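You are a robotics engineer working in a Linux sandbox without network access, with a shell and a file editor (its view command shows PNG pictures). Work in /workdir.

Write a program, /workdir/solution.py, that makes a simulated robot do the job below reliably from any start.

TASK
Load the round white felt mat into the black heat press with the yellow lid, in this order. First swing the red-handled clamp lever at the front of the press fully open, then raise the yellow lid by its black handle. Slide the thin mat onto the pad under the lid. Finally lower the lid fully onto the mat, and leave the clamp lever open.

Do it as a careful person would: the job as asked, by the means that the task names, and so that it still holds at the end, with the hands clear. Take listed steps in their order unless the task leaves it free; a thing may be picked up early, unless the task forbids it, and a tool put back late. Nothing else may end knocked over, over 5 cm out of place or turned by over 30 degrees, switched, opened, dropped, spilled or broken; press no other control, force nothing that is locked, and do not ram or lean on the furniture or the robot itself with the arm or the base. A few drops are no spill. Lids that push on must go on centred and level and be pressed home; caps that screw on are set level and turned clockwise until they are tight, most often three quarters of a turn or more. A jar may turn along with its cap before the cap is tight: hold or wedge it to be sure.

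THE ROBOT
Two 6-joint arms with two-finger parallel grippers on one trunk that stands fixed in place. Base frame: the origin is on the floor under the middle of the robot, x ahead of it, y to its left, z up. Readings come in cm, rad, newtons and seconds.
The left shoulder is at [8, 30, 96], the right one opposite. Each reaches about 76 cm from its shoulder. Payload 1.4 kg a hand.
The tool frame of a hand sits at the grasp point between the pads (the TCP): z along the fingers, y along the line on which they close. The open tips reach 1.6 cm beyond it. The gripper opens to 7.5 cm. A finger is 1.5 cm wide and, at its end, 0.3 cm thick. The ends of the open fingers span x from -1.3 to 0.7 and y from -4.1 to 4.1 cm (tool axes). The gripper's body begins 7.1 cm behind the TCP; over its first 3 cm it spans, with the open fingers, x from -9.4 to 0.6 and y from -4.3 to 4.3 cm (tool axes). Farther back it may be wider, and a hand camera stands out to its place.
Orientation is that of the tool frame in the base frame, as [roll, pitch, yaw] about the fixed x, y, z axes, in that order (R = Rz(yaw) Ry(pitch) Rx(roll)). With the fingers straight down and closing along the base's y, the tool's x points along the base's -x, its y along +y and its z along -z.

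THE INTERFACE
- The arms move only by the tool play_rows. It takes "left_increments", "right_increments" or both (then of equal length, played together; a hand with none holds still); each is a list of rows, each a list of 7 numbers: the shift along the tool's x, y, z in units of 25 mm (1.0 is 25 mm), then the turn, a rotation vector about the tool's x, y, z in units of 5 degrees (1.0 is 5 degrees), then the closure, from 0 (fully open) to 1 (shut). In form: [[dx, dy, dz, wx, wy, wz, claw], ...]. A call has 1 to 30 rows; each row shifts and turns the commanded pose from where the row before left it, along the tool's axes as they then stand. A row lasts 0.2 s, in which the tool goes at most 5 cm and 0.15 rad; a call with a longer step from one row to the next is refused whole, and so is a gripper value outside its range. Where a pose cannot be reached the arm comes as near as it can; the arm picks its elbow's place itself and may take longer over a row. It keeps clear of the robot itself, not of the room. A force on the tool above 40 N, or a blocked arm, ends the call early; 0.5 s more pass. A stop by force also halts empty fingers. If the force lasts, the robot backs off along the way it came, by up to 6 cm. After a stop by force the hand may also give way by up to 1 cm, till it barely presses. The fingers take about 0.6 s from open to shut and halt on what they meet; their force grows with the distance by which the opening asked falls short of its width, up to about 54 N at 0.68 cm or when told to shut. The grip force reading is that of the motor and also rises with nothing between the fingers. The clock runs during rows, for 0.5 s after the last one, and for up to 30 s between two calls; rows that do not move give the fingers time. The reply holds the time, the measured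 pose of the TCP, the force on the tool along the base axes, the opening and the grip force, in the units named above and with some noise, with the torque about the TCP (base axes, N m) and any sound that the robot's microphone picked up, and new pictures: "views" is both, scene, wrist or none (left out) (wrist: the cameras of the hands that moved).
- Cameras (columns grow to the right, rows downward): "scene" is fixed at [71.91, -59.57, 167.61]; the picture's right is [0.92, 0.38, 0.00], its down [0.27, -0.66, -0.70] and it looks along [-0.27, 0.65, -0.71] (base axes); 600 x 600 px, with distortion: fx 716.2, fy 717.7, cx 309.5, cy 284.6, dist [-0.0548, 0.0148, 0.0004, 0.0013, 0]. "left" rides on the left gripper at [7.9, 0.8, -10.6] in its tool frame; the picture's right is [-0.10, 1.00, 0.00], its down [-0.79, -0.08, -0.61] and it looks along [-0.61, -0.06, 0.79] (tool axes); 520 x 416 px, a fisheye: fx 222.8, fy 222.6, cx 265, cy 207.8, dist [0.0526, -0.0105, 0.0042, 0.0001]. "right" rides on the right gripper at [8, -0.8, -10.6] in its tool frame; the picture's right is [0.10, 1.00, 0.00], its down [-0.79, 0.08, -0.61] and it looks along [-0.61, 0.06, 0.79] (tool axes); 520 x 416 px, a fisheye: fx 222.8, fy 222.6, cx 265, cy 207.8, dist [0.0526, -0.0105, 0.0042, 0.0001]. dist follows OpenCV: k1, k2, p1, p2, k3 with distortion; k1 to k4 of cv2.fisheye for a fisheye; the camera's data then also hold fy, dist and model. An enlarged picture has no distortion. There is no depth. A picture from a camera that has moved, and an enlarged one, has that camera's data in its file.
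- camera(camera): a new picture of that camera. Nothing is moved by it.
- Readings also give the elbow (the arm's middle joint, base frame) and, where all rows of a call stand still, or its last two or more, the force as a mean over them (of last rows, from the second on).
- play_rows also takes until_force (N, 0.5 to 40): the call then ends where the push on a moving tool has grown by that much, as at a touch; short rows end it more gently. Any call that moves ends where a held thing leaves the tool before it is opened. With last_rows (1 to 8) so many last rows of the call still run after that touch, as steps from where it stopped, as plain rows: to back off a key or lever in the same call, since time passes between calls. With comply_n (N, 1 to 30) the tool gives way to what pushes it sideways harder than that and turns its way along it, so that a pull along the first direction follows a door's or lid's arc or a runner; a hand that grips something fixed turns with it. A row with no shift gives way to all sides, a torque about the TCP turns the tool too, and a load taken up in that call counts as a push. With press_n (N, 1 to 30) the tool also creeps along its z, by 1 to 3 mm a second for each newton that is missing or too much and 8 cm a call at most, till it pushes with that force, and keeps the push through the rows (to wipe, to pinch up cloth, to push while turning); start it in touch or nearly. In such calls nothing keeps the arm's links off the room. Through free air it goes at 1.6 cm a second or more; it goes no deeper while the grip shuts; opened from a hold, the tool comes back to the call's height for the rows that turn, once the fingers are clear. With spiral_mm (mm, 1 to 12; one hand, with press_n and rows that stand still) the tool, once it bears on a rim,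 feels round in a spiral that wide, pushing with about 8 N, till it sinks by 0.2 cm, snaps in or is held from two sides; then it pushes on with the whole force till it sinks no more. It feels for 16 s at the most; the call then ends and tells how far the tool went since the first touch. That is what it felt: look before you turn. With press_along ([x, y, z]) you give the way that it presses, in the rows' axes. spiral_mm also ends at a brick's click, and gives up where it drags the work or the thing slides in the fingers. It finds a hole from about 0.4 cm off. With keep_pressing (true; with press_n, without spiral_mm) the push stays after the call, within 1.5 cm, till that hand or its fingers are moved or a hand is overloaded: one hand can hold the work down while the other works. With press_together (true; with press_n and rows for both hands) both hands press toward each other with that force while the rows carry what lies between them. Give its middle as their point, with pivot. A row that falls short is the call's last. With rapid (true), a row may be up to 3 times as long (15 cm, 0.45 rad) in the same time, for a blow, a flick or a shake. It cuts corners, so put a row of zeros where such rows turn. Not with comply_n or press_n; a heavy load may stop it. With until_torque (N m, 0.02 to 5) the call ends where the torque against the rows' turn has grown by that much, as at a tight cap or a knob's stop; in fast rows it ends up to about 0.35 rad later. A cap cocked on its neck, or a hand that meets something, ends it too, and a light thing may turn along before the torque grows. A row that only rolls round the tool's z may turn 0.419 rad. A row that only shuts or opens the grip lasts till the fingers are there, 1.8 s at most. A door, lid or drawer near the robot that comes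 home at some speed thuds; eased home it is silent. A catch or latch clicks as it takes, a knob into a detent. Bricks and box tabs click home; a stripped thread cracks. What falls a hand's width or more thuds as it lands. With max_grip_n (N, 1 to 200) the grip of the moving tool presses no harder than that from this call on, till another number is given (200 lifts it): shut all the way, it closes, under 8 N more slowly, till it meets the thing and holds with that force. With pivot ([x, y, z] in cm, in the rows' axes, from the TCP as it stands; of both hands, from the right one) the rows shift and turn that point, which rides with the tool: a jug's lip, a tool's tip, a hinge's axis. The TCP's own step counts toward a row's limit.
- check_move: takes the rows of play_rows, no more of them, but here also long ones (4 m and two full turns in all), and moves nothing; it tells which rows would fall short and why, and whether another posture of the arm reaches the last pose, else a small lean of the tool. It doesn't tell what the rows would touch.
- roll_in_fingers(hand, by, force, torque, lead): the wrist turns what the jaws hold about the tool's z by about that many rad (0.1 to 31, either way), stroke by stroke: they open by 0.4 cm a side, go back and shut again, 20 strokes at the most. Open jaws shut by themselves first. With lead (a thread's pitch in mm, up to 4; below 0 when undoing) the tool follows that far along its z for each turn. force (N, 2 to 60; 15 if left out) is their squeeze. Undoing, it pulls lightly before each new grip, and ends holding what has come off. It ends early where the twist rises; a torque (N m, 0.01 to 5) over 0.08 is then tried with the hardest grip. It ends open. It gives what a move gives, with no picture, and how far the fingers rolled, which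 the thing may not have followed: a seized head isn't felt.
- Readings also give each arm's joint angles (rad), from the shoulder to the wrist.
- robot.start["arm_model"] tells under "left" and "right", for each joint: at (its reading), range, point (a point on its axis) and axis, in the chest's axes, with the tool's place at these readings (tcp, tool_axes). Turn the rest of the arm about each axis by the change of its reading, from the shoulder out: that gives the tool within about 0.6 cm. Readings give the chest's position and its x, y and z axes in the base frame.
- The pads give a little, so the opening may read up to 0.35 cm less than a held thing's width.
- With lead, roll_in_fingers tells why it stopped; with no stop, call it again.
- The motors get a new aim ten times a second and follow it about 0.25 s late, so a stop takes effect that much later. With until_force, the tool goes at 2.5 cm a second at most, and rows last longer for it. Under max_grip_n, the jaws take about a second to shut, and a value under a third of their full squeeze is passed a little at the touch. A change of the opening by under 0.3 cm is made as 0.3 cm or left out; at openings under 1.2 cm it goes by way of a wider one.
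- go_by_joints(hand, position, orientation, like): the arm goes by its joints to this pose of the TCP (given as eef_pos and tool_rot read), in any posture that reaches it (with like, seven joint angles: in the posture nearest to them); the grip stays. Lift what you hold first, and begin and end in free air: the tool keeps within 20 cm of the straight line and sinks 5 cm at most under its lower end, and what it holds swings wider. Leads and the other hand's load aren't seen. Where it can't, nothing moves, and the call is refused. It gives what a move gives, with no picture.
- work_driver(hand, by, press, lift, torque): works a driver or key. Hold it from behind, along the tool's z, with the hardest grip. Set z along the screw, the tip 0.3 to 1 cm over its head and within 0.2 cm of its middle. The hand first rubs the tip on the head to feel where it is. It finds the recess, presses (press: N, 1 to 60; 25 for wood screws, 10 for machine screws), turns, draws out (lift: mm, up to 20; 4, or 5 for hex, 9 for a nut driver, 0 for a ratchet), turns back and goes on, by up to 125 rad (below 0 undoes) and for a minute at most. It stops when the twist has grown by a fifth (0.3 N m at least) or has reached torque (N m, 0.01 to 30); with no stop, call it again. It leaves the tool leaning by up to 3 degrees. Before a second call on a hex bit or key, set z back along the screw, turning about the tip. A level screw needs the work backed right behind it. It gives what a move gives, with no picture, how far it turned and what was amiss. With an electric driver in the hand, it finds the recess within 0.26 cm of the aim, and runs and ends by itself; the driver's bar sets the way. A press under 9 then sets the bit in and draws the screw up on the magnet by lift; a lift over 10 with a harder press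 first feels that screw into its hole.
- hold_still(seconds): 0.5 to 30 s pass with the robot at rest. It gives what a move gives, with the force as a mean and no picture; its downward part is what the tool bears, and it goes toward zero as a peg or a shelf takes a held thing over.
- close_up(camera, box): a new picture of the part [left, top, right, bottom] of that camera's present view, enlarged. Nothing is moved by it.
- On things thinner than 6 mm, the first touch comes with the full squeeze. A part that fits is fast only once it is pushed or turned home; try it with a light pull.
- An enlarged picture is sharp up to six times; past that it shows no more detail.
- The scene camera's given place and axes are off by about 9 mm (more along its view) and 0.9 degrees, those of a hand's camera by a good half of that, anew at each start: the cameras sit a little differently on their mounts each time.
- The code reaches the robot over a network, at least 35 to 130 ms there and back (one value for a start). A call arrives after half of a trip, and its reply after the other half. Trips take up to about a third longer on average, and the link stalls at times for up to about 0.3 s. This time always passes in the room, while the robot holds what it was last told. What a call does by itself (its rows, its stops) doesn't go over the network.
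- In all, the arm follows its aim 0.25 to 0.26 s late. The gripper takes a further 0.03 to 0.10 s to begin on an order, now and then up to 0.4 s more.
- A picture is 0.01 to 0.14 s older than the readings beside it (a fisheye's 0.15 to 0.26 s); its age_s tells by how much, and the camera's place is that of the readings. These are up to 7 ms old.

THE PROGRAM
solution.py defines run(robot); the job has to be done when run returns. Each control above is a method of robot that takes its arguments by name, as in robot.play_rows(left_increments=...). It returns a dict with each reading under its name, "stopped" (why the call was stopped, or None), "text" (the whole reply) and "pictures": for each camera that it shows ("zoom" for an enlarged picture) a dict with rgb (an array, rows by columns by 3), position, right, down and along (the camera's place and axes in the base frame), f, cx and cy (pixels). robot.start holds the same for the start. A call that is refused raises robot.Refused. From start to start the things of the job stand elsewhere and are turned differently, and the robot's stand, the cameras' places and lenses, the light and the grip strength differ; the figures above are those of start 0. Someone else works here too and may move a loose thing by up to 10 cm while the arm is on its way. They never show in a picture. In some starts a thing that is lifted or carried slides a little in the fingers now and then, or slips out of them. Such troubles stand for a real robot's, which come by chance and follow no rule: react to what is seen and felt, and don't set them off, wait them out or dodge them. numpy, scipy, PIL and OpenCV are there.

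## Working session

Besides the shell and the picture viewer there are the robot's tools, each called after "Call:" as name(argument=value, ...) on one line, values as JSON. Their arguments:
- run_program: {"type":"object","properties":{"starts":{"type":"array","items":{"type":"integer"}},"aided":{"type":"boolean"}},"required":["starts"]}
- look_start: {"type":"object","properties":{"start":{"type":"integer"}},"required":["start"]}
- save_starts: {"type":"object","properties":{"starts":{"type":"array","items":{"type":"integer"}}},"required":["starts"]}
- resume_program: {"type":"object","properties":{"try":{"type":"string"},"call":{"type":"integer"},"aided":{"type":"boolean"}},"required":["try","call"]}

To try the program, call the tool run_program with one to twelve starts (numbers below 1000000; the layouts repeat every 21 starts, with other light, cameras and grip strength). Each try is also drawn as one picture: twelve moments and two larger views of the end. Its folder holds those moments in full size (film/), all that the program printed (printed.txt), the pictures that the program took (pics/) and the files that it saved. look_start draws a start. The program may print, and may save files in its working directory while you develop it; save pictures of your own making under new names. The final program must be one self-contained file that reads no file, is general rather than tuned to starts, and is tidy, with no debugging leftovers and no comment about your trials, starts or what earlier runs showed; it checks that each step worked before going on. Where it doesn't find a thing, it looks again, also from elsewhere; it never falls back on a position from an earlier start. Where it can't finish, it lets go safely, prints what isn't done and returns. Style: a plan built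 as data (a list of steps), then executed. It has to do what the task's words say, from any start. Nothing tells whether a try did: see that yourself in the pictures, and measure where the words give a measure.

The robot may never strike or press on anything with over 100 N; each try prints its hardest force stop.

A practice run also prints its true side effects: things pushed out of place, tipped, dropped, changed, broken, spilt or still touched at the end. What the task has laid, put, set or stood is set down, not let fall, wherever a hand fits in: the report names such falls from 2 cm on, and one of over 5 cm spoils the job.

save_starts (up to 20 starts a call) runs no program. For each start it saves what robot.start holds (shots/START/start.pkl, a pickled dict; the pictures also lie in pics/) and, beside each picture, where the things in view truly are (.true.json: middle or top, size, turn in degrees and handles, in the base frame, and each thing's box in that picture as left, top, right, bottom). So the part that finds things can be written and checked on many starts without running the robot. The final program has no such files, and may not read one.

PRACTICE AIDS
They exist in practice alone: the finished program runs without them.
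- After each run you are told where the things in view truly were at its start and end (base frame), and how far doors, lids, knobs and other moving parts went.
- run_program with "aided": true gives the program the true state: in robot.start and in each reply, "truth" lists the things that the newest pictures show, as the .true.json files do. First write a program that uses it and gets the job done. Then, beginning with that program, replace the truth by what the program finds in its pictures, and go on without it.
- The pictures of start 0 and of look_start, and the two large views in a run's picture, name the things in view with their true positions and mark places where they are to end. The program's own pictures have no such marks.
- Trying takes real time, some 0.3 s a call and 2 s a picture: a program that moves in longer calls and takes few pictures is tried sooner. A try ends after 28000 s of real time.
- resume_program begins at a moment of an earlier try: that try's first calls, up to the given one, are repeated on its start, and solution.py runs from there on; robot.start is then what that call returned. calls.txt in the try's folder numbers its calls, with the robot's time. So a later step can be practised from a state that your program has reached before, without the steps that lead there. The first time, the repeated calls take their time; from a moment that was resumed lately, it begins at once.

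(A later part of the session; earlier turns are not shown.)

Call:
run_program(starts=[100,101,102,103,104,105,106,107,108,109])

```text
start 100: the program ran to its end; ended at 264 s after 183 calls; force stops 0; side effects: none; picture: runs/049_start100/film.png
truly, at the start (base frame, cm): heat press clamp lever middle [37.6, -53.0, 95.8], turned to -0.0 degrees (shut 0.0, open 65.0); heat press lid middle [51.9, -53.0, 89.9], turned to -0.0 degrees (shut 0.0, open 65.0); felt slipmat middle [40.8, -28.5, 80.1], turned 91.0 degrees; heat press switch middle [36.8, -62.5, 83.1], turned to -18.0 degrees (shut -18.0, open 18.0); heat press temperature knob middle [37.0, -57.5, 83.7], turned to -0.0 degrees (shut -135.0, open 135.0); sprung clamp tongue middle [39.5, -53.0, 90.0], slid to 0.22 (shut 0.0, open 0.5); side plate middle [54.0, 57.8, 92.0], turned 90.0 degrees; heat press middle [55.0, -53.0, 88.0], turned -90.0 degrees; top tea unit drawer middle [54.9, 67.5, 78.7], slid to 0.0 (shut 0.0, open 47.5); board wiper middle [48.0, -10.0, 81.5], turned 90.0 degrees; guitar tuner button middle [33.5, -100.2, 99.1], slid to -0.0 (shut 0.0, open 0.3); side plate middle [75.0, 57.8, 92.0], turned 90.0 degrees; slice of bread middle [75.1, 57.8, 92.3]
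truly, at the end (base frame, cm): heat press clamp lever middle [30.5, -53.0, 89.3], turned to 65.0 degrees (shut 0.0, open 65.0); heat press lid middle [51.9, -53.0, 90.0], turned to 0.2 degrees (shut 0.0, open 65.0); felt slipmat middle [52.0, -52.7, 87.3], turned 67.0 degrees; sponge middle [32.0, 54.8, 92.6]; sprung clamp tongue middle [39.5, -53.0, 90.3], slid to -0.0 (shut 0.0, open 0.5); heat press temperature knob middle [37.0, -57.5, 83.7], turned to 0.0 degrees (shut -135.0, open 135.0); board wiper middle [48.0, -10.0, 81.5], turned 90.0 degrees; side plate middle [54.0, 57.8, 92.0], turned 90.0 degrees; desk fan speed dial middle [63.5, -23.0, 84.7], turned to 0.0 degrees (shut 0.0, open 120.0); heat press middle [55.0, -53.0, 88.0], turned -90.0 degrees; desk fan vanes middle [66.3, -23.0, 106.5], turned to 0.0 degrees (shut 0.0, open 180.0)
truly, parts that move: heat press clamp lever turns from 0 (shut) to 65 (open) degrees: -0 at the start, -0 to 65 on the way, 65 at the end; heat press lid turns from 0 (shut) to 65 (open) degrees: -0 at the start, -0 to 54.8 on the way, 0.2 at the end; heat press switch turns from -18 (shut) to 18 (open) degrees: -18 at the start, -18 to -18 on the way, -18 at the end; heat press temperature knob turns from -135 (shut) to 135 (open) degrees: -0 at the start, -0 to -0 on the way, 0 at the end; sprung clamp tongue slides from 0 (shut) to 5 (open) mm: 2.2 at the start, -0 to 2.2 on the way, -0 at the end; top tea unit drawer slides from 0 (shut) to 475 (open) mm: 0 at the start, 0 to 0 on the way, 0 at the end; guitar tuner button slides from 0 (shut) to 3 (open) mm: -0 at the start, -0 to -0 on the way, -0 at the end; desk fan vanes turns from 0 (shut) to 180 (open) degrees: 0 at the start, 0 to 0 on the way, 0 at the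 end
find the press and the table's edge
open the clamp lever
raise the lid
raise the lid
draw the mat to the table's edge
take the mat
lay the mat on the pad
slide the mat to the middle of the pad
slide the mat to the middle of the pad
slide the mat to the middle of the pad
lower the lid
lower the lid
take the hands away
done: the mat lies on the pad, the lid is down and the clamp lever is open

start 101: the program ran to its end; ended at 280 s after 197 calls; force stops 1, the hardest at 40 N; side effects: none; picture: runs/049_start101/film.png
truly, at the start (base frame, cm): heat press clamp lever middle [57.0, -10.9, 95.8], turned to -0.0 degrees (shut 0.0, open 65.0); heat press lid middle [67.1, -0.8, 89.9], turned to -0.0 degrees (shut 0.0, open 65.0); felt slipmat middle [41.3, 8.3, 80.1], turned 62.0 degrees; board wiper middle [33.9, 26.9, 81.5], turned 135.0 degrees; desk fan speed dial middle [54.1, 28.6, 84.7], turned to 0.0 degrees (shut 0.0, open 120.0); heat press temperature knob middle [59.8, -14.5, 83.7], turned to -0.0 degrees (shut -135.0, open 135.0); heat press switch middle [63.2, -18.2, 83.1], turned to -18.0 degrees (shut -18.0, open 18.0); sprung clamp tongue middle [58.3, -9.6, 90.0], slid to 0.22 (shut 0.0, open 0.5); desk fan middle [59.0, 33.6, 99.9], turned -45.0 degrees; desk fan vanes middle [56.1, 30.6, 106.5], turned to 0.0 degrees (shut 0.0, open 180.0); fan cord middle [63.6, 49.1, 83.8]; fan plug middle [64.9, 53.6, 97.0], turned -45.0 degrees; heat press middle [69.3, 1.4, 88.0], turned -45.0 degrees
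truly, at the end (base frame, cm): heat press clamp lever middle [52.0, -15.9, 89.3], turned to 65.0 degrees (shut 0.0, open 65.0); heat press lid middle [67.1, -0.8, 90.0], turned to 0.2 degrees (shut 0.0, open 65.0); felt slipmat middle [67.3, -0.4, 87.3], turned 37.0 degrees; heat press pad top [67.2, -0.7, 87.2], turned -45.0 degrees; board wiper middle [33.9, 26.9, 81.5], turned 135.0 degrees; desk fan vanes middle [56.1, 30.6, 106.5], turned to 0.0 degrees (shut 0.0, open 180.0); desk fan speed dial middle [54.1, 28.6, 84.7], turned to 0.0 degrees (shut 0.0, open 120.0); desk fan middle [59.0, 33.6, 99.9], turned -45.0 degrees; sprung clamp tongue middle [58.3, -9.6, 90.3], slid to -0.0 (shut 0.0, open 0.5); heat press temperature knob middle [59.8, -14.5, 83.7], turned to 0.0 degrees (shut -135.0, open 135.0); heat press switch middle [63.2, -18.2, 83.1], turned to -18.0 degrees (shut -18.0, open 18.0)
truly, parts that move: heat press clamp lever turns from 0 (shut) to 65 (open) degrees: -0 at the start, -0 to 65 on the way, 65 at the end; heat press lid turns from 0 (shut) to 65 (open) degrees: -0 at the start, -0 to 55.5 on the way, 0.2 at the end; desk fan speed dial turns from 0 (shut) to 120 (open) degrees: 0 at the start, 0 to 0 on the way, 0 at the end; heat press temperature knob turns from -135 (shut) to 135 (open) degrees: -0 at the start, -0 to -0 on the way, 0 at the end; heat press switch turns from -18 (shut) to 18 (open) degrees: -18 at the start, -18 to -18 on the way, -18 at the end; sprung clamp tongue slides from 0 (shut) to 5 (open) mm: 2.2 at the start, -0 to 2.2 on the way, -0 at the end; desk fan vanes turns from 0 (shut) to 180 (open) degrees: 0 at the start, 0 to 0 on the way, 0 at the end
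find the press and the table's edge
open the clamp lever
raise the lid
raise the lid
raise the lid
draw the mat to the table's edge
take the mat
lay the mat on the pad
slide the mat to the middle of the pad
slide the mat to the middle of the pad
lower the lid
take the hands away
done: the mat lies on the pad, the lid is down and the clamp lever is open

start 102: the program ran to its end; ended at 291 s after 204 calls; force stops 0; side effects: none; picture: runs/049_start102/film.png
truly, at the start (base frame, cm): heat press clamp lever middle [60.5, -14.4, 95.8], turned to -0.0 degrees (shut 0.0, open 65.0); heat press lid middle [70.7, -4.3, 89.9], turned to -0.0 degrees (shut 0.0, open 65.0); felt slipmat middle [44.5, 2.7, 80.1], turned 135.0 degrees; heat press pad top [70.7, -4.2, 87.2], turned -45.0 degrees; board wiper middle [37.5, 23.3, 81.5], turned 135.0 degrees; heat press temperature knob middle [63.3, -18.0, 83.7], turned to -0.0 degrees (shut -135.0, open 135.0); desk fan speed dial middle [57.6, 25.1, 84.7], turned to 0.0 degrees (shut 0.0, open 120.0); sprung clamp tongue middle [61.9, -13.1, 90.0], slid to 0.22 (shut 0.0, open 0.5); heat press switch middle [66.7, -21.7, 83.1], turned to -18.0 degrees (shut -18.0, open 18.0); desk fan middle [62.6, 30.0, 99.9], turned -45.0 degrees; desk fan vanes middle [59.6, 27.1, 106.5], turned to 0.0 degrees (shut 0.0, open 180.0); fan cord middle [67.1, 45.6, 83.8]; fan plug middle [68.5, 50.1, 97.0], turned -45.0 degrees; heat press middle [72.8, -2.1, 88.0], turned -45.0 degrees
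truly, at the end (base frame, cm): heat press clamp lever middle [55.5, -19.4, 89.3], turned to 65.0 degrees (shut 0.0, open 65.0); heat press lid middle [70.7, -4.3, 89.9], turned to 0.2 degrees (shut 0.0, open 65.0); felt slipmat middle [70.1, -4.2, 87.3], turned 111.0 degrees; heat press pad top [70.7, -4.2, 87.2], turned -45.0 degrees; board wiper middle [37.5, 23.3, 81.5], turned 135.0 degrees; desk fan vanes middle [59.6, 27.1, 106.5], turned to 0.0 degrees (shut 0.0, open 180.0); desk fan speed dial middle [57.6, 25.1, 84.7], turned to 0.0 degrees (shut 0.0, open 120.0); desk fan middle [62.6, 30.0, 99.9], turned -45.0 degrees; sprung clamp tongue middle [61.8, -13.1, 90.3], slid to -0.0 (shut 0.0, open 0.5); heat press temperature knob middle [63.3, -18.0, 83.7], turned to -0.0 degrees (shut -135.0, open 135.0); heat press switch middle [66.7, -21.7, 83.1], turned to -18.0 degrees (shut -18.0, open 18.0)
truly, parts that move: heat press clamp lever turns from 0 (shut) to 65 (open) degrees: -0 at the start, -0 to 65 on the way, 65 at the end; heat press lid turns from 0 (shut) to 65 (open) degrees: -0 at the start, -0 to 55.1 on the way, 0.2 at the end; heat press temperature knob turns from -135 (shut) to 135 (open) degrees: -0 at the start, -0 to -0 on the way, -0 at the end; desk fan speed dial turns from 0 (shut) to 120 (open) degrees: 0 at the start, 0 to 0 on the way, 0 at the end; sprung clamp tongue slides from 0 (shut) to 5 (open) mm: 2.2 at the start, -0 to 2.2 on the way, -0 at the end; heat press switch turns from -18 (shut) to 18 (open) degrees: -18 at the start, -18 to -18 on the way, -18 at the end; desk fan vanes turns from 0 (shut) to 180 (open) degrees: 0 at the start, 0 to 0 on the way, 0 at the end
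find the press and the table's edge
open the clamp lever
raise the lid
raise the lid
raise the lid
draw the mat to the table's edge
take the mat
lay the mat on the pad
slide the mat to the middle of the pad
slide the mat to the middle of the pad
lower the lid
take the hands away
done: the mat lies on the pad, the lid is down and the clamp lever is open

start 103: the program ran to its end; ended at 308 s after 212 calls; force stops 1, the hardest at 40 N; side effects: none; picture: runs/049_start103/film.png
truly, at the start (base frame, cm): heat press clamp lever middle [60.5, -14.4, 95.8], turned to -0.0 degrees (shut 0.0, open 65.0); heat press lid middle [70.7, -4.3, 89.9], turned to -0.0 degrees (shut 0.0, open 65.0); felt slipmat middle [48.4, 9.5, 80.1], turned -145.0 degrees; board wiper middle [37.5, 23.3, 81.5], turned 135.0 degrees; heat press temperature knob middle [63.3, -18.0, 83.7], turned to -0.0 degrees (shut -135.0, open 135.0); desk fan speed dial middle [57.6, 25.1, 84.7], turned to 0.0 degrees (shut 0.0, open 120.0); sprung clamp tongue middle [61.9, -13.1, 90.0], slid to 0.22 (shut 0.0, open 0.5); heat press switch middle [66.7, -21.7, 83.1], turned to -18.0 degrees (shut -18.0, open 18.0); desk fan middle [62.6, 30.0, 99.9], turned -45.0 degrees; desk fan vanes middle [59.6, 27.1, 106.5], turned to 0.0 degrees (shut 0.0, open 180.0); fan cord middle [67.1, 45.6, 83.8]; fan plug middle [68.5, 50.1, 97.0], turned -45.0 degrees; heat press middle [72.8, -2.1, 88.0], turned -45.0 degrees
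truly, at the end (base frame, cm): heat press clamp lever middle [55.5, -19.4, 89.3], turned to 65.0 degrees (shut 0.0, open 65.0); heat press lid middle [70.7, -4.3, 90.0], turned to 0.2 degrees (shut 0.0, open 65.0); felt slipmat middle [70.4, -4.2, 87.4], turned -167.0 degrees; heat press pad top [70.7, -4.2, 87.2], turned -45.0 degrees; board wiper middle [37.5, 23.3, 81.5], turned 135.0 degrees; desk fan vanes middle [59.6, 27.1, 106.5], turned to 0.0 degrees (shut 0.0, open 180.0); desk fan speed dial middle [57.6, 25.1, 84.7], turned to 0.0 degrees (shut 0.0, open 120.0); desk fan middle [62.6, 30.0, 99.9], turned -45.0 degrees; sprung clamp tongue middle [61.8, -13.1, 90.3], slid to -0.0 (shut 0.0, open 0.5); heat press temperature knob middle [63.3, -18.0, 83.7], turned to 0.0 degrees (shut -135.0, open 135.0)
truly, parts that move: heat press clamp lever turns from 0 (shut) to 65 (open) degrees: -0 at the start, -0 to 65 on the way, 65 at the end; heat press lid turns from 0 (shut) to 65 (open) degrees: -0 at the start, -0 to 55.5 on the way, 0.2 at the end; heat press temperature knob turns from -135 (shut) to 135 (open) degrees: -0 at the start, -0 to -0 on the way, 0 at the end; desk fan speed dial turns from 0 (shut) to 120 (open) degrees: 0 at the start, 0 to 0 on the way, 0 at the end; sprung clamp tongue slides from 0 (shut) to 5 (open) mm: 2.2 at the start, -0 to 2.2 on the way, -0 at the end; heat press switch turns from -18 (shut) to 18 (open) degrees: -18 at the start, -18 to -18 on the way, -18 at the end; desk fan vanes turns from 0 (shut) to 180 (open) degrees: 0 at the start, 0 to 0 on the way, 0 at the end
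find the press and the table's edge
open the clamp lever
raise the lid
raise the lid
raise the lid
draw the mat to the table's edge
trouble: the mat is no longer where it was
draw the mat to the table's edge
take the mat
lay the mat on the pad
slide the mat to the middle of the pad
slide the mat to the middle of the pad
lower the lid
take the hands away
done: the mat lies on the pad, the lid is down and the clamp lever is open

start 104: the program ran to its end; ended at 323 s after 215 calls; force stops 1, the hardest at 40 N; side effects: none; picture: runs/049_start104/film.png
truly, at the start (base frame, cm): heat press clamp lever middle [60.5, -14.4, 95.8], turned to -0.0 degrees (shut 0.0, open 65.0); heat press lid middle [70.7, -4.3, 89.9], turned to -0.0 degrees (shut 0.0, open 65.0); felt slipmat middle [43.3, 5.1, 80.1], turned 36.0 degrees; board wiper middle [37.5, 23.3, 81.5], turned 135.0 degrees; heat press temperature knob middle [63.3, -18.0, 83.7], turned to -0.0 degrees (shut -135.0, open 135.0); desk fan speed dial middle [57.6, 25.1, 84.7], turned to 0.0 degrees (shut 0.0, open 120.0); sprung clamp tongue middle [61.9, -13.1, 90.0], slid to 0.22 (shut 0.0, open 0.5); heat press switch middle [66.7, -21.7, 83.1], turned to -18.0 degrees (shut -18.0, open 18.0); desk fan middle [62.6, 30.0, 99.9], turned -45.0 degrees; desk fan vanes middle [59.6, 27.1, 106.5], turned to 0.0 degrees (shut 0.0, open 180.0); fan cord middle [67.1, 45.6, 83.8]; fan plug middle [68.5, 50.1, 97.0], turned -45.0 degrees; heat press middle [72.8, -2.1, 88.0], turned -45.0 degrees
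truly, at the end (base frame, cm): heat press clamp lever middle [55.5, -19.4, 89.3], turned to 65.0 degrees (shut 0.0, open 65.0); heat press lid middle [70.7, -4.3, 89.9], turned to 0.2 degrees (shut 0.0, open 65.0); felt slipmat middle [70.7, -4.1, 87.3], turned 16.0 degrees; heat press pad top [70.7, -4.2, 87.2], turned -45.0 degrees; board wiper middle [37.5, 23.3, 81.5], turned 135.0 degrees; desk fan vanes middle [59.6, 27.1, 106.5], turned to 0.0 degrees (shut 0.0, open 180.0); desk fan speed dial middle [57.6, 25.1, 84.7], turned to 0.0 degrees (shut 0.0, open 120.0); desk fan middle [62.6, 30.0, 99.9], turned -45.0 degrees; sprung clamp tongue middle [61.8, -13.1, 90.3], slid to -0.0 (shut 0.0, open 0.5); heat press temperature knob middle [63.3, -18.0, 83.7], turned to 0.0 degrees (shut -135.0, open 135.0)
truly, parts that move: heat press clamp lever turns from 0 (shut) to 65 (open) degrees: -0 at the start, -0 to 65 on the way, 65 at the end; heat press lid turns from 0 (shut) to 65 (open) degrees: -0 at the start, -0 to 55.4 on the way, 0.2 at the end; heat press temperature knob turns from -135 (shut) to 135 (open) degrees: -0 at the start, -0 to -0 on the way, 0 at the end; desk fan speed dial turns from 0 (shut) to 120 (open) degrees: 0 at the start, 0 to 0 on the way, 0 at the end; sprung clamp tongue slides from 0 (shut) to 5 (open) mm: 2.2 at the start, -0 to 2.2 on the way, -0 at the end; heat press switch turns from -18 (shut) to 18 (open) degrees: -18 at the start, -18 to -18 on the way, -18 at the end; desk fan vanes turns from 0 (shut) to 180 (open) degrees: 0 at the start, 0 to 0 on the way, 0 at the end
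find the press and the table's edge
open the clamp lever
raise the lid
raise the lid
raise the lid
draw the mat to the table's edge
take the mat
lay the mat on the pad
slide the mat to the middle of the pad
slide the mat to the middle of the pad
lower the lid
take the hands away
done: the mat lies on the pad, the lid is down and the clamp lever is open

start 105: the program ran to its end; ended at 288 s after 189 calls; force stops 0; side effects: none; picture: runs/049_start105/film.png
truly, at the start (base frame, cm): heat press clamp lever middle [57.0, -18.0, 95.8], turned to -0.0 degrees (shut 0.0, open 65.0); heat press lid middle [67.1, -7.8, 89.9], turned to -0.0 degrees (shut 0.0, open 65.0); felt slipmat middle [44.0, 5.7, 80.1], turned -127.0 degrees; board wiper middle [33.9, 19.8, 81.5], turned 135.0 degrees; heat press temperature knob middle [59.8, -21.5, 83.7], turned to -0.0 degrees (shut -135.0, open 135.0); sprung clamp tongue middle [58.3, -16.6, 90.0], slid to 0.22 (shut 0.0, open 0.5); heat press switch middle [63.2, -25.2, 83.1], turned to -18.0 degrees (shut -18.0, open 18.0); desk fan speed dial middle [54.1, 21.5, 84.7], turned to 0.0 degrees (shut 0.0, open 120.0); desk fan middle [59.0, 26.5, 99.9], turned -45.0 degrees; desk fan vanes middle [56.1, 23.6, 106.5], turned to 0.0 degrees (shut 0.0, open 180.0); fan cord middle [63.6, 42.1, 83.8]; fan plug middle [64.9, 46.5, 97.0], turned -45.0 degrees; heat press middle [69.3, -5.7, 88.0], turned -45.0 degrees
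truly, at the end (base frame, cm): heat press clamp lever middle [52.0, -23.0, 89.3], turned to 65.0 degrees (shut 0.0, open 65.0); heat press lid middle [67.1, -7.8, 90.0], turned to 0.2 degrees (shut 0.0, open 65.0); felt slipmat middle [67.3, -8.0, 87.4], turned -147.0 degrees; heat press pad top [67.2, -7.8, 87.2], turned -45.0 degrees; board wiper middle [33.9, 19.8, 81.5], turned 135.0 degrees; desk fan vanes middle [56.1, 23.6, 106.5], turned to 0.0 degrees (shut 0.0, open 180.0); desk fan speed dial middle [54.1, 21.5, 84.7], turned to 0.0 degrees (shut 0.0, open 120.0); desk fan middle [59.0, 26.5, 99.9], turned -45.0 degrees; sprung clamp tongue middle [58.3, -16.6, 90.3], slid to -0.0 (shut 0.0, open 0.5); heat press temperature knob middle [59.8, -21.5, 83.7], turned to 0.0 degrees (shut -135.0, open 135.0); fan plug middle [64.9, 46.5, 97.0], turned -45.0 degrees; fan cord middle [63.6, 42.1, 83.8]
truly, parts that move: heat press clamp lever turns from 0 (shut) to 65 (open) degrees: -0 at the start, -0 to 65 on the way, 65 at the end; heat press lid turns from 0 (shut) to 65 (open) degrees: -0 at the start, -0 to 53.9 on the way, 0.2 at the end; heat press temperature knob turns from -135 (shut) to 135 (open) degrees: -0 at the start, -0 to -0 on the way, 0 at the end; sprung clamp tongue slides from 0 (shut) to 5 (open) mm: 2.2 at the start, -0 to 2.2 on the way, -0 at the end; heat press switch turns from -18 (shut) to 18 (open) degrees: -18 at the start, -18 to -18 on the way, -18 at the end; desk fan speed dial turns from 0 (shut) to 120 (open) degrees: 0 at the start, 0 to 0 on the way, 0 at the end; desk fan vanes turns from 0 (shut) to 180 (open) degrees: 0 at the start, 0 to 0 on the way, 0 at the end
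find the press and the table's edge
open the clamp lever
raise the lid
raise the lid
raise the lid
draw the mat to the table's edge
trouble: the mat is no longer where it was
draw the mat to the table's edge
take the mat
lay the mat on the pad
slide the mat to the middle of the pad
slide the mat to the middle of the pad
lower the lid
take the hands away
done: the mat lies on the pad, the lid is down and the clamp lever is open

start 106: the program ran to its end; ended at 306 s after 203 calls; force stops 0; side effects: none; picture: runs/049_start106/film.png
truly, at the start (base frame, cm): heat press clamp lever middle [60.5, -14.4, 95.8], turned to -0.0 degrees (shut 0.0, open 65.0); heat press lid middle [70.7, -4.3, 89.9], turned to -0.0 degrees (shut 0.0, open 65.0); felt slipmat middle [46.4, 4.7, 80.1], turned -46.0 degrees; board wiper middle [37.5, 23.3, 81.5], turned 135.0 degrees; heat press temperature knob middle [63.3, -18.0, 83.7], turned to -0.0 degrees (shut -135.0, open 135.0); desk fan speed dial middle [57.6, 25.1, 84.7], turned to 0.0 degrees (shut 0.0, open 120.0); sprung clamp tongue middle [61.9, -13.1, 90.0], slid to 0.22 (shut 0.0, open 0.5); heat press switch middle [66.7, -21.7, 83.1], turned to -18.0 degrees (shut -18.0, open 18.0); desk fan middle [62.6, 30.0, 99.9], turned -45.0 degrees; desk fan vanes middle [59.6, 27.1, 106.5], turned to 0.0 degrees (shut 0.0, open 180.0); fan cord middle [67.1, 45.6, 83.8]; fan plug middle [68.5, 50.1, 97.0], turned -45.0 degrees; heat press middle [72.8, -2.1, 88.0], turned -45.0 degrees
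truly, at the end (base frame, cm): heat press clamp lever middle [55.5, -19.4, 89.3], turned to 65.0 degrees (shut 0.0, open 65.0); heat press lid middle [70.7, -4.3, 90.0], turned to 0.2 degrees (shut 0.0, open 65.0); felt slipmat middle [70.4, -4.1, 87.4], turned -70.0 degrees; heat press pad top [70.7, -4.2, 87.2], turned -45.0 degrees; board wiper middle [37.5, 23.3, 81.5], turned 135.0 degrees; desk fan vanes middle [59.6, 27.1, 106.5], turned to 0.0 degrees (shut 0.0, open 180.0); desk fan speed dial middle [57.6, 25.1, 84.7], turned to 0.0 degrees (shut 0.0, open 120.0); desk fan middle [62.6, 30.0, 99.9], turned -45.0 degrees; sprung clamp tongue middle [61.8, -13.1, 90.3], slid to -0.0 (shut 0.0, open 0.5); heat press temperature knob middle [63.3, -18.0, 83.7], turned to 0.0 degrees (shut -135.0, open 135.0)
truly, parts that move: heat press clamp lever turns from 0 (shut) to 65 (open) degrees: -0 at the start, -0 to 65 on the way, 65 at the end; heat press lid turns from 0 (shut) to 65 (open) degrees: -0 at the start, -0 to 56 on the way, 0.2 at the end; heat press temperature knob turns from -135 (shut) to 135 (open) degrees: -0 at the start, -0 to -0 on the way, 0 at the end; desk fan speed dial turns from 0 (shut) to 120 (open) degrees: 0 at the start, 0 to 0 on the way, 0 at the end; sprung clamp tongue slides from 0 (shut) to 5 (open) mm: 2.2 at the start, -0 to 2.2 on the way, -0 at the end; heat press switch turns from -18 (shut) to 18 (open) degrees: -18 at the start, -18 to -18 on the way, -18 at the end; desk fan vanes turns from 0 (shut) to 180 (open) degrees: 0 at the start, 0 to 0 on the way, 0 at the end
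find the press and the table's edge
open the clamp lever
raise the lid
raise the lid
raise the lid
draw the mat to the table's edge
take the mat
lay the mat on the pad
slide the mat to the middle of the pad
slide the mat to the middle of the pad
lower the lid
take the hands away
done: the mat lies on the pad, the lid is down and the clamp lever is open

start 107: the program ran to its end; ended at 249 s after 184 calls; force stops 0; side effects: none; picture: runs/049_start107/film.png
truly, at the start (base frame, cm): heat press clamp lever middle [37.6, -53.0, 95.8], turned to -0.0 degrees (shut 0.0, open 65.0); heat press lid middle [51.9, -53.0, 89.9], turned to -0.0 degrees (shut 0.0, open 65.0); felt slipmat middle [40.3, -28.5, 80.1], turned -179.0 degrees; heat press pad top [52.0, -53.0, 87.2], turned -90.0 degrees; heat press switch middle [36.8, -62.5, 83.1], turned to -18.0 degrees (shut -18.0, open 18.0); heat press temperature knob middle [37.0, -57.5, 83.7], turned to -0.0 degrees (shut -135.0, open 135.0); sprung clamp tongue middle [39.5, -53.0, 90.0], slid to 0.22 (shut 0.0, open 0.5); sponge middle [32.0, 54.8, 92.6]; side plate middle [54.0, 57.8, 92.0], turned 90.0 degrees; heat press middle [55.0, -53.0, 88.0], turned -90.0 degrees; board wiper middle [48.0, -10.0, 81.5], turned 90.0 degrees; top tea unit drawer middle [54.9, 67.5, 78.7], slid to 0.0 (shut 0.0, open 47.5)
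truly, at the end (base frame, cm): heat press clamp lever middle [30.5, -53.0, 89.3], turned to 65.0 degrees (shut 0.0, open 65.0); heat press lid middle [51.9, -53.0, 90.0], turned to 0.2 degrees (shut 0.0, open 65.0); felt slipmat middle [52.0, -52.9, 87.4], turned 158.0 degrees; heat press pad top [52.0, -53.0, 87.2], turned -90.0 degrees; sponge middle [32.0, 54.8, 92.6]; sprung clamp tongue middle [39.5, -53.0, 90.3], slid to -0.0 (shut 0.0, open 0.5); heat press temperature knob middle [37.0, -57.5, 83.7], turned to 0.0 degrees (shut -135.0, open 135.0); board wiper middle [48.0, -10.0, 81.5], turned 90.0 degrees; heat press switch middle [36.8, -62.5, 83.1], turned to -18.0 degrees (shut -18.0, open 18.0); side plate middle [54.0, 57.8, 92.0], turned 90.0 degrees; heat press middle [55.0, -53.0, 88.0], turned -90.0 degrees; desk fan vanes middle [66.3, -23.0, 106.5], turned to 0.0 degrees (shut 0.0, open 180.0); desk fan speed dial middle [63.5, -23.0, 84.7], turned to 0.0 degrees (shut 0.0, open 120.0)
truly, parts that move: heat press clamp lever turns from 0 (shut) to 65 (open) degrees: -0 at the start, -0 to 65 on the way, 65 at the end; heat press lid turns from 0 (shut) to 65 (open) degrees: -0 at the start, -0 to 55.7 on the way, 0.2 at the end; heat press switch turns from -18 (shut) to 18 (open) degrees: -18 at the start, -18 to -18 on the way, -18 at the end; heat press temperature knob turns from -135 (shut) to 135 (open) degrees: -0 at the start, -0 to -0 on the way, 0 at the end; sprung clamp tongue slides from 0 (shut) to 5 (open) mm: 2.2 at the start, -0 to 2.2 on the way, -0 at the end; top tea unit drawer slides from 0 (shut) to 475 (open) mm: 0 at the start, 0 to 0 on the way, 0 at the end; desk fan vanes turns from 0 (shut) to 180 (open) degrees: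 0 at the start, 0 to 0 on the way, 0 at the end; desk fan speed dial turns from 0 (shut) to 120 (open) degrees: 0 at the start, 0 to 0 on the way, 0 at the end
find the press and the table's edge
open the clamp lever
raise the lid
raise the lid
draw the mat to the table's edge
take the mat
lay the mat on the pad
slide the mat to the middle of the pad
slide the mat to the middle of the pad
lower the lid
lower the lid
take the hands away
done: the mat lies on the pad, the lid is down and the clamp lever is open

start 108: the program ran to its end; ended at 310 s after 198 calls; force stops 0; side effects: none; picture: runs/049_start108/film.png
truly, at the start (base frame, cm): heat press clamp lever middle [60.5, -14.4, 95.8], turned to -0.0 degrees (shut 0.0, open 65.0); heat press lid middle [70.7, -4.3, 89.9], turned to -0.0 degrees (shut 0.0, open 65.0); felt slipmat middle [46.0, 7.4, 80.1], turned 52.0 degrees; board wiper middle [37.5, 23.3, 81.5], turned 135.0 degrees; heat press temperature knob middle [63.3, -18.0, 83.7], turned to -0.0 degrees (shut -135.0, open 135.0); desk fan speed dial middle [57.6, 25.1, 84.7], turned to 0.0 degrees (shut 0.0, open 120.0); sprung clamp tongue middle [61.9, -13.1, 90.0], slid to 0.22 (shut 0.0, open 0.5); heat press switch middle [66.7, -21.7, 83.1], turned to -18.0 degrees (shut -18.0, open 18.0); desk fan middle [62.6, 30.0, 99.9], turned -45.0 degrees; desk fan vanes middle [59.6, 27.1, 106.5], turned to 0.0 degrees (shut 0.0, open 180.0); fan cord middle [67.1, 45.6, 83.8]; fan plug middle [68.5, 50.1, 97.0], turned -45.0 degrees; heat press middle [72.8, -2.1, 88.0], turned -45.0 degrees
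truly, at the end (base frame, cm): heat press clamp lever middle [55.5, -19.4, 89.3], turned to 65.0 degrees (shut 0.0, open 65.0); heat press lid middle [70.7, -4.3, 89.9], turned to 0.2 degrees (shut 0.0, open 65.0); felt slipmat middle [70.7, -4.1, 87.4], turned 27.0 degrees; heat press pad top [70.7, -4.2, 87.2], turned -45.0 degrees; board wiper middle [37.5, 23.3, 81.5], turned 135.0 degrees; desk fan vanes middle [59.6, 27.1, 106.5], turned to 0.0 degrees (shut 0.0, open 180.0); desk fan speed dial middle [57.6, 25.1, 84.7], turned to 0.0 degrees (shut 0.0, open 120.0); desk fan middle [62.6, 30.0, 99.9], turned -45.0 degrees; sprung clamp tongue middle [61.8, -13.1, 90.3], slid to -0.0 (shut 0.0, open 0.5); heat press temperature knob middle [63.3, -18.0, 83.7], turned to -0.0 degrees (shut -135.0, open 135.0)
truly, parts that move: heat press clamp lever turns from 0 (shut) to 65 (open) degrees: -0 at the start, -0 to 65 on the way, 65 at the end; heat press lid turns from 0 (shut) to 65 (open) degrees: -0 at the start, -0 to 54.1 on the way, 0.2 at the end; heat press temperature knob turns from -135 (shut) to 135 (open) degrees: -0 at the start, -0 to -0 on the way, -0 at the end; desk fan speed dial turns from 0 (shut) to 120 (open) degrees: 0 at the start, 0 to 0 on the way, 0 at the end; sprung clamp tongue slides from 0 (shut) to 5 (open) mm: 2.2 at the start, -0 to 2.2 on the way, -0 at the end; heat press switch turns from -18 (shut) to 18 (open) degrees: -18 at the start, -18 to -18 on the way, -18 at the end; desk fan vanes turns from 0 (shut) to 180 (open) degrees: 0 at the start, 0 to 0 on the way, 0 at the end
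find the press and the table's edge
open the clamp lever
raise the lid
raise the lid
raise the lid
draw the mat to the table's edge
take the mat
lay the mat on the pad
slide the mat to the middle of the pad
slide the mat to the middle of the pad
lower the lid
take the hands away
done: the mat lies on the pad, the lid is down and the clamp lever is open

start 109: the program crashed; ended at 125 s after 83 calls; force stops 0; side effects: none; picture: runs/049_start109/film.png
truly, at the start (base frame, cm): heat press clamp lever middle [57.0, -18.0, 95.8], turned to -0.0 degrees (shut 0.0, open 65.0); heat press lid middle [67.1, -7.8, 89.9], turned to -0.0 degrees (shut 0.0, open 65.0); felt slipmat middle [45.0, 3.7, 80.1], turned -37.0 degrees; board wiper middle [33.9, 19.8, 81.5], turned 135.0 degrees; heat press temperature knob middle [59.8, -21.5, 83.7], turned to -0.0 degrees (shut -135.0, open 135.0); sprung clamp tongue middle [58.3, -16.6, 90.0], slid to 0.22 (shut 0.0, open 0.5); heat press switch middle [63.2, -25.2, 83.1], turned to -18.0 degrees (shut -18.0, open 18.0); desk fan speed dial middle [54.1, 21.6, 84.7], turned to 0.0 degrees (shut 0.0, open 120.0); desk fan middle [59.0, 26.5, 99.9], turned -45.0 degrees; desk fan vanes middle [56.1, 23.6, 106.5], turned to -0.0 degrees (shut 0.0, open 180.0); fan cord middle [63.6, 42.1, 83.8]; fan plug middle [64.9, 46.5, 97.0], turned -45.0 degrees; heat press middle [69.3, -5.7, 88.0], turned -45.0 degrees
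truly, at the end (base frame, cm): heat press clamp lever middle [52.0, -23.0, 89.3], turned to 65.0 degrees (shut 0.0, open 65.0); heat press lid middle [70.3, -4.7, 102.5], turned to 55.8 degrees (shut 0.0, open 65.0); felt slipmat middle [45.0, 3.7, 80.1], turned -37.0 degrees; heat press pad top [67.2, -7.8, 87.2], turned -45.0 degrees; board wiper middle [33.9, 19.8, 81.5], turned 135.0 degrees; desk fan vanes middle [56.1, 23.6, 106.5], turned to -0.0 degrees (shut 0.0, open 180.0); desk fan speed dial middle [54.1, 21.6, 84.7], turned to 0.0 degrees (shut 0.0, open 120.0); sprung clamp tongue middle [65.5, -9.5, 112.9], slid to -0.0 (shut 0.0, open 0.5); heat press temperature knob middle [59.8, -21.5, 83.7], turned to -0.0 degrees (shut -135.0, open 135.0); desk fan middle [59.0, 26.5, 99.9], turned -45.0 degrees; heat press switch middle [63.2, -25.2, 83.1], turned to -18.0 degrees (shut -18.0, open 18.0); heat press middle [69.3, -5.7, 88.0], turned -45.0 degrees
truly, parts that move: heat press clamp lever turns from 0 (shut) to 65 (open) degrees: -0 at the start, -0 to 65 on the way, 65 at the end; heat press lid turns from 0 (shut) to 65 (open) degrees: -0 at the start, -0 to 55.8 on the way, 55.8 at the end; heat press temperature knob turns from -135 (shut) to 135 (open) degrees: -0 at the start, -0 to -0 on the way, -0 at the end; sprung clamp tongue slides from 0 (shut) to 5 (open) mm: 2.2 at the start, -0 to 2.2 on the way, -0 at the end; heat press switch turns from -18 (shut) to 18 (open) degrees: -18 at the start, -18 to -18 on the way, -18 at the end; desk fan speed dial turns from 0 (shut) to 120 (open) degrees: 0 at the start, 0 to 0 on the way, 0 at the end; desk fan vanes turns from 0 (shut) to 180 (open) degrees: -0 at the start, -0 to -0 on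 the way, -0 at the end
find the press and the table's edge
open the clamp lever
raise the lid
raise the lid
raise the lid
trouble: the mat is not to be seen
draw the mat to the table's edge
Traceback (most recent call last):
  File "solution.py", line 1397, in run
    undone = execute(job, PLAN)
  File "solution.py", line 1389, in execute
    attempt(job, step.act)
    ~~~~~~~^^^^^^^^^^^^^^^
  File "solution.py", line 1369, in attempt
    return action(job)
  File "solution.py", line 1195, in draw_mat_to_edge
    places = [np.array([self.edge_at(y) + INSET, y, MAT_THICKNESS]) for y in np.sign(self.mat[1]) * np.array([24, 23, 26, 29])]
                                                                                     ~~~~~~~~^^^
TypeError: 'NoneType' object is not subscriptable
```

```bash
cd /workdir && ls runs/049_start109 runs/049_start109/pics | grep -v json | tr '\n' ' '; tail -30 runs/049_start109/calls.txt | cut -c1-150; cat dev/mont.py; cat dev/t4.py
```

```text
runs/049_start109: calls.txt film film.png pics printed.txt solution.py  runs/049_start109/pics: 000_left.png 000_right.png 000_scene.png 006_scene.png 007_right.png 008_left.png 009_scene.png 012_right.png 014_right.png 030_scene.png 031_scene.png 034_right.png 036_right.png 048_scene.png 054_left.png 056_left.png 058_left.png 073_scene.png 075_left.png 089_scene.png 090_left.png 091_left.png 092_scene.png 094_left.png 095_scene.png 54 89.6 s play_rows
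55 90.8 s play_rows
56 96.1 s play_rows
57 96.9 s go_by_joints
58 97.7 s play_rows
59 98.7 s play_rows
60 100.1 s play_rows
61 100.2 s camera
62 102.2 s play_rows
63 102.3 s camera
64 103.3 s play_rows
65 104.1 s play_rows
66 105.6 s play_rows
67 106.4 s play_rows
68 107.3 s play_rows
69 108.3 s play_rows
70 112.0 s play_rows
71 112.8 s go_by_joints
72 113.6 s play_rows
73 114.6 s play_rows
74 116.0 s play_rows
75 116.1 s camera
76 117.4 s camera
77 118.3 s camera
78 118.7 s camera
79 122.8 s play_rows
80 122.9 s camera
81 123.3 s camera
82 124.4 s play_rows
83 125.2 s play_rows
import sys
from PIL import Image, ImageDraw
def mont(files,out,cols=None,w=None):
    ims=[Image.open(f).convert('RGB') for f in files]
    if w: ims=[i.resize((w,int(i.height*w/i.width)),Image.LANCZOS) for i in ims]
    cols=cols or min(len(ims),3); W=max(i.width for i in ims); H=max(i.height for i in ims)
    M=Image.new('RGB',(W*cols,H*((len(ims)+cols-1)//cols)))
    for k,(i,f) in enumerate(zip(ims,files)):
        ImageDraw.Draw(i).text((2,2),f.split('/')[-1],fill=(0,255,255)); M.paste(i,((k%cols)*W,(k//cols)*H))
    M.save(out)
if __name__=='__main__':
    mont(sys.argv[3:],'/workdir/m.png',int(sys.argv[1]),int(sys.argv[2]))
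import sys,time
from base import load,press_frame
exec(''.join(open(f'/workdir/src/p{i}.py').read() for i in(1,2,3,4)))
np.set_printoptions(precision=2,suppress=True,linewidth=200)
class Fake:
    Refused=KeyError
    def __init__(s,d): s.start=d
    def go_by_joints(s,**k): raise KeyError
def cell(s,cls=None):
    d,T=load(s); c=(cls or Cell)(Fake(d)); o,F=press_frame(T)
    for a in c.arms: a.origin,a.axes=o,F
    c.frame=(o,F); c.edges=[(-21.9,0)]; c.T=T
    return c
if __name__=='__main__':
  for s in(0,1,12,9):
    c=cell(s)
    for a in c.arms:
        p=a.chain.forward(REST[None])[0][0]
        t=time.time(); r=c.route(a,REST,7.5)
        print(s,a.side,p,(p-a.origin)@a.axes,c.room(a,np.array([a.joints,REST]),7.5),len(r),round(time.time()-t,2),[round(c.rate(a,[P],7.5),1) for P in LOOKOUTS])
```

View /workdir/runs/049_start109/film.png

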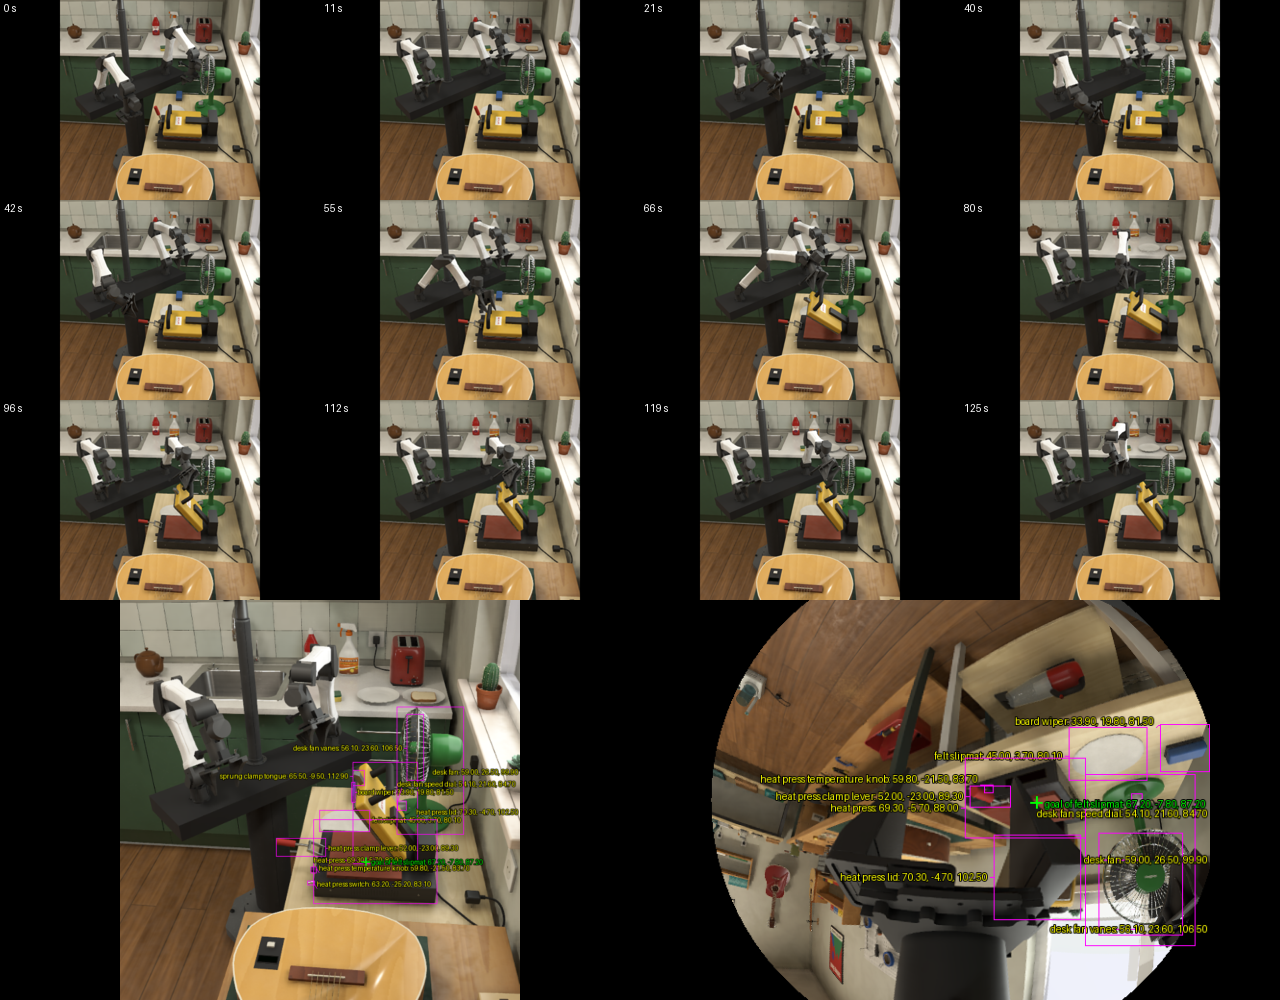

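```bash
cd /workdir && P=runs/049_start109/pics; python3 dev/mont.py 3 520 $P/089_scene.png $P/090_left.png $P/091_left.png $P/092_scene.png $P/094_left.png $P/095_scene.png; cat $P/094_left.json | head -c 900; cat dev/base.py; ls dev
```

```text
{"position": [17.89, 1.55, 109.85], "right": [0.0316, 0.9992, 0.0246], "down": [0.2387, -0.0314, 0.9706], "along": [0.9705, -0.0249, -0.2395], "f": 222.8, "cx": 265.0, "cy": 207.8, "fy": 222.6, "dist": [0.0526, -0.0105, 0.0042, 0.0001], "model": "fisheye", "age_s": 0.225}import numpy as np, cv2, pickle, json
from scipy.spatial.transform import Rotation as Rot

def unit(v):
    v=np.asarray(v,float); return v/np.linalg.norm(v)
def rv(v): return Rot.from_rotvec(np.asarray(v,float)).as_matrix()
def logr(R): return Rot.from_matrix(R).as_rotvec()
def rpy(a): return Rot.from_euler('xyz',a).as_matrix()
def to_rpy(R): return Rot.from_matrix(R).as_euler('xyz')
def frame(z,y):
    z=unit(z); y=unit(np.asarray(y,float)-z*np.dot(y,z)); return np.column_stack([np.cross(y,z),y,z])
def axis_rot(a,t):
    K=np.array([[0,-a[2],a[1]],[a[2],0,-a[0]],[-a[1],a[0],0]])
    return np.eye(3)+np.sin(t)*K+(1-np.cos(t))*K@K

class Kin:
    def __init__(s,start,side):
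        m=start['arm_model'][side]; C=np.array(start['chest axes']).T; c=np.array(start['chest position'])
        k=[i for i,a in enumerate(m['axis']) if np.linalg.norm(a)>0.5]; s.k=k
        s.at=np.array(m['at'])[k]; s.lim=np.array(m['range'])[k]
        s.pt=np.array(m['point'])[k]@C.T+c; s.ax=np.array([unit(a) for a in np.array(m['axis'])[k]@C.T])
        s.p0=C@np.array(m['tcp'])+c; U,_,V=np.linalg.svd(C@np.array(m['tool_axes']).T); s.R0=U@V
    def fk(s,q,full=False):
        R=np.eye(3); t=np.zeros(3); P=[];A=[]
        for i in range(6):
            P.append(R@s.pt[i]+t); A.append(R@s.ax[i])
            Ri=axis_rot(s.ax[i],q[i]-s.at[i]); t=t+R@(s.pt[i]-Ri@s.pt[i]); R=R@Ri
        p=R@s.p0+t; Rt=R@s.R0
        return (p,Rt,np.array(P),np.array(A)) if full else (p,Rt)
    def ik(s,p,R,q,margin=0.0,it=60):
        q=np.array(q,float); lo=s.lim[:,0]+margin; hi=s.lim[:,1]-margin
        for _ in range(it):
            pc,Rc,P,A=s.fk(q,True)
            e=np.r_[p-pc,20*logr(R@Rc.T)]
            if np.linalg.norm(e)<0.02: break
            J=np.vstack([np.cross(A,pc-P).T,20*A.T])
            d=J.T@np.linalg.solve(J@J.T+1.0*np.eye(6),e)
            q=np.clip(q+d*min(1,0.4/max(abs(d).max(),1e-9)),lo,hi)
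        pc,Rc=s.fk(q)
        return q,np.linalg.norm(np.r_[p-pc,20*logr(R@Rc.T)])

class Cam:
    def __init__(s,d):
        s.rgb=d.get('rgb'); s.p=np.array(d['position'],float)
        U,_,V=np.linalg.svd(np.column_stack([d['right'],d['down'],d['along']])); s.R=U@V
        s.K=np.array([[d['f'],0,d['cx']],[0,d.get('fy',d['f']),d['cy']],[0,0,1.]])
        s.model=d.get('model'); s.dist=np.array(d.get('dist',[0,0,0,0,0]),float)
    def proj(s,X):
        Y=(np.atleast_2d(X)-s.p)@s.R
        if s.model=='fisheye':
            r=np.hypot(Y[:,0],Y[:,1])+1e-12; t=np.arctan2(r,Y[:,2]); k=s.dist
            td=t*(1+k[0]*t**2+k[1]*t**4+k[2]*t**6+k[3]*t**8); xy=Y[:,:2]*(td/r)[:,None]
        else:
            x=Y[:,0]/Y[:,2]; y=Y[:,1]/Y[:,2]; r2=x*x+y*y; k1,k2,p1,p2,k3=s.dist
            g=1+k1*r2+k2*r2**2+k3*r2**3
            xy=np.c_[x*g+2*p1*x*y+p2*(r2+2*x*x),y*g+p1*(r2+2*y*y)+2*p2*x*y]
        return xy*[s.K[0,0],s.K[1,1]]+s.K[:2,2]
    def rays(s,uv):
        uv=np.atleast_2d(np.asarray(uv,float)); xy=(uv-s.K[:2,2])/[s.K[0,0],s.K[1,1]]
        if s.model=='fisheye':
            td=np.hypot(xy[:,0],xy[:,1])+1e-12; t=td.copy(); k=s.dist
            for _ in range(8): t=td/(1+k[0]*t**2+k[1]*t**4+k[2]*t**6+k[3]*t**8)
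            Y=np.c_[xy*(np.sin(t)/td)[:,None],np.cos(t)]
        else:
            n=cv2.undistortPoints(uv.reshape(-1,1,2),s.K,s.dist).reshape(-1,2)
            Y=np.c_[n,np.ones(len(n))]; Y/=np.linalg.norm(Y,axis=1)[:,None]
        return Y@s.R.T
    def on_z(s,uv,z):
        r=s.rays(uv); return s.p+r*((z-s.p[2])/r[:,2])[:,None]

def load(s):
    d=pickle.load(open(f'/workdir/shots/{s}/start.pkl','rb')); T={}
    for c in ['scene','left','right']:
        for t in json.load(open(f'/workdir/shots/{s}/pics/000_{c}.true.json'))['things']: T.setdefault(t['name'],t)
    return d,T
def press_frame(T):
    h=T['heat press']; a=np.radians(h['yaw']+90); u=np.array([np.cos(a),np.sin(a),0]); v=np.array([-u[1],u[0],0])
    o=np.array(h['centre'])-3*u; o[2]=h['foot_top_z'][0]
    return o,np.column_stack([u,v,[0,0,1]])
ba.py
base.py
beam.py
coll.py
e1.py
e2.py
e3.py
e4.py
e5.py
e6.py
e7.py
e8.py
e9.py
ed.py
items.pkl
lg.sh
meas1.py
meas2.py
mk.py
mk.sh
mkset.py
mont.py
motion.py
o10.pkl
o_after.txt
o_before.txt
ok.py
ov.py
reach1.py
reach2.py
s_lid.py
s_lid2.py
s_lid3.py
s_pick.py
s_pick2.py
s_pick3.py
s_pick4.py
s_post.py
sceneviews.pkl
set.pkl
sm.sh
st.sh
stiff.py
t1.py
t2.py
t3.py
t4.py
t5.py
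t6.py
t7.py
t8.py
t9.py
tail.py
u1.py
u2.py
u3.py
u4.py
u5.py
u6.py
u7.py
u8.py
v1.py
v2.py
v3.py
v4.py
v5.py
v6.py
v7.py
v8.py
v9.py
vis.py
w1.py
w10.py
w2.py
w3.py
w4.py
w5.py
w6.py
w7.py
w8.py
w9.py
x.py
x1.py
x2.py
x3.py
x4.py
x5.py
x6.py
x7.py
x8.py
y.py
```

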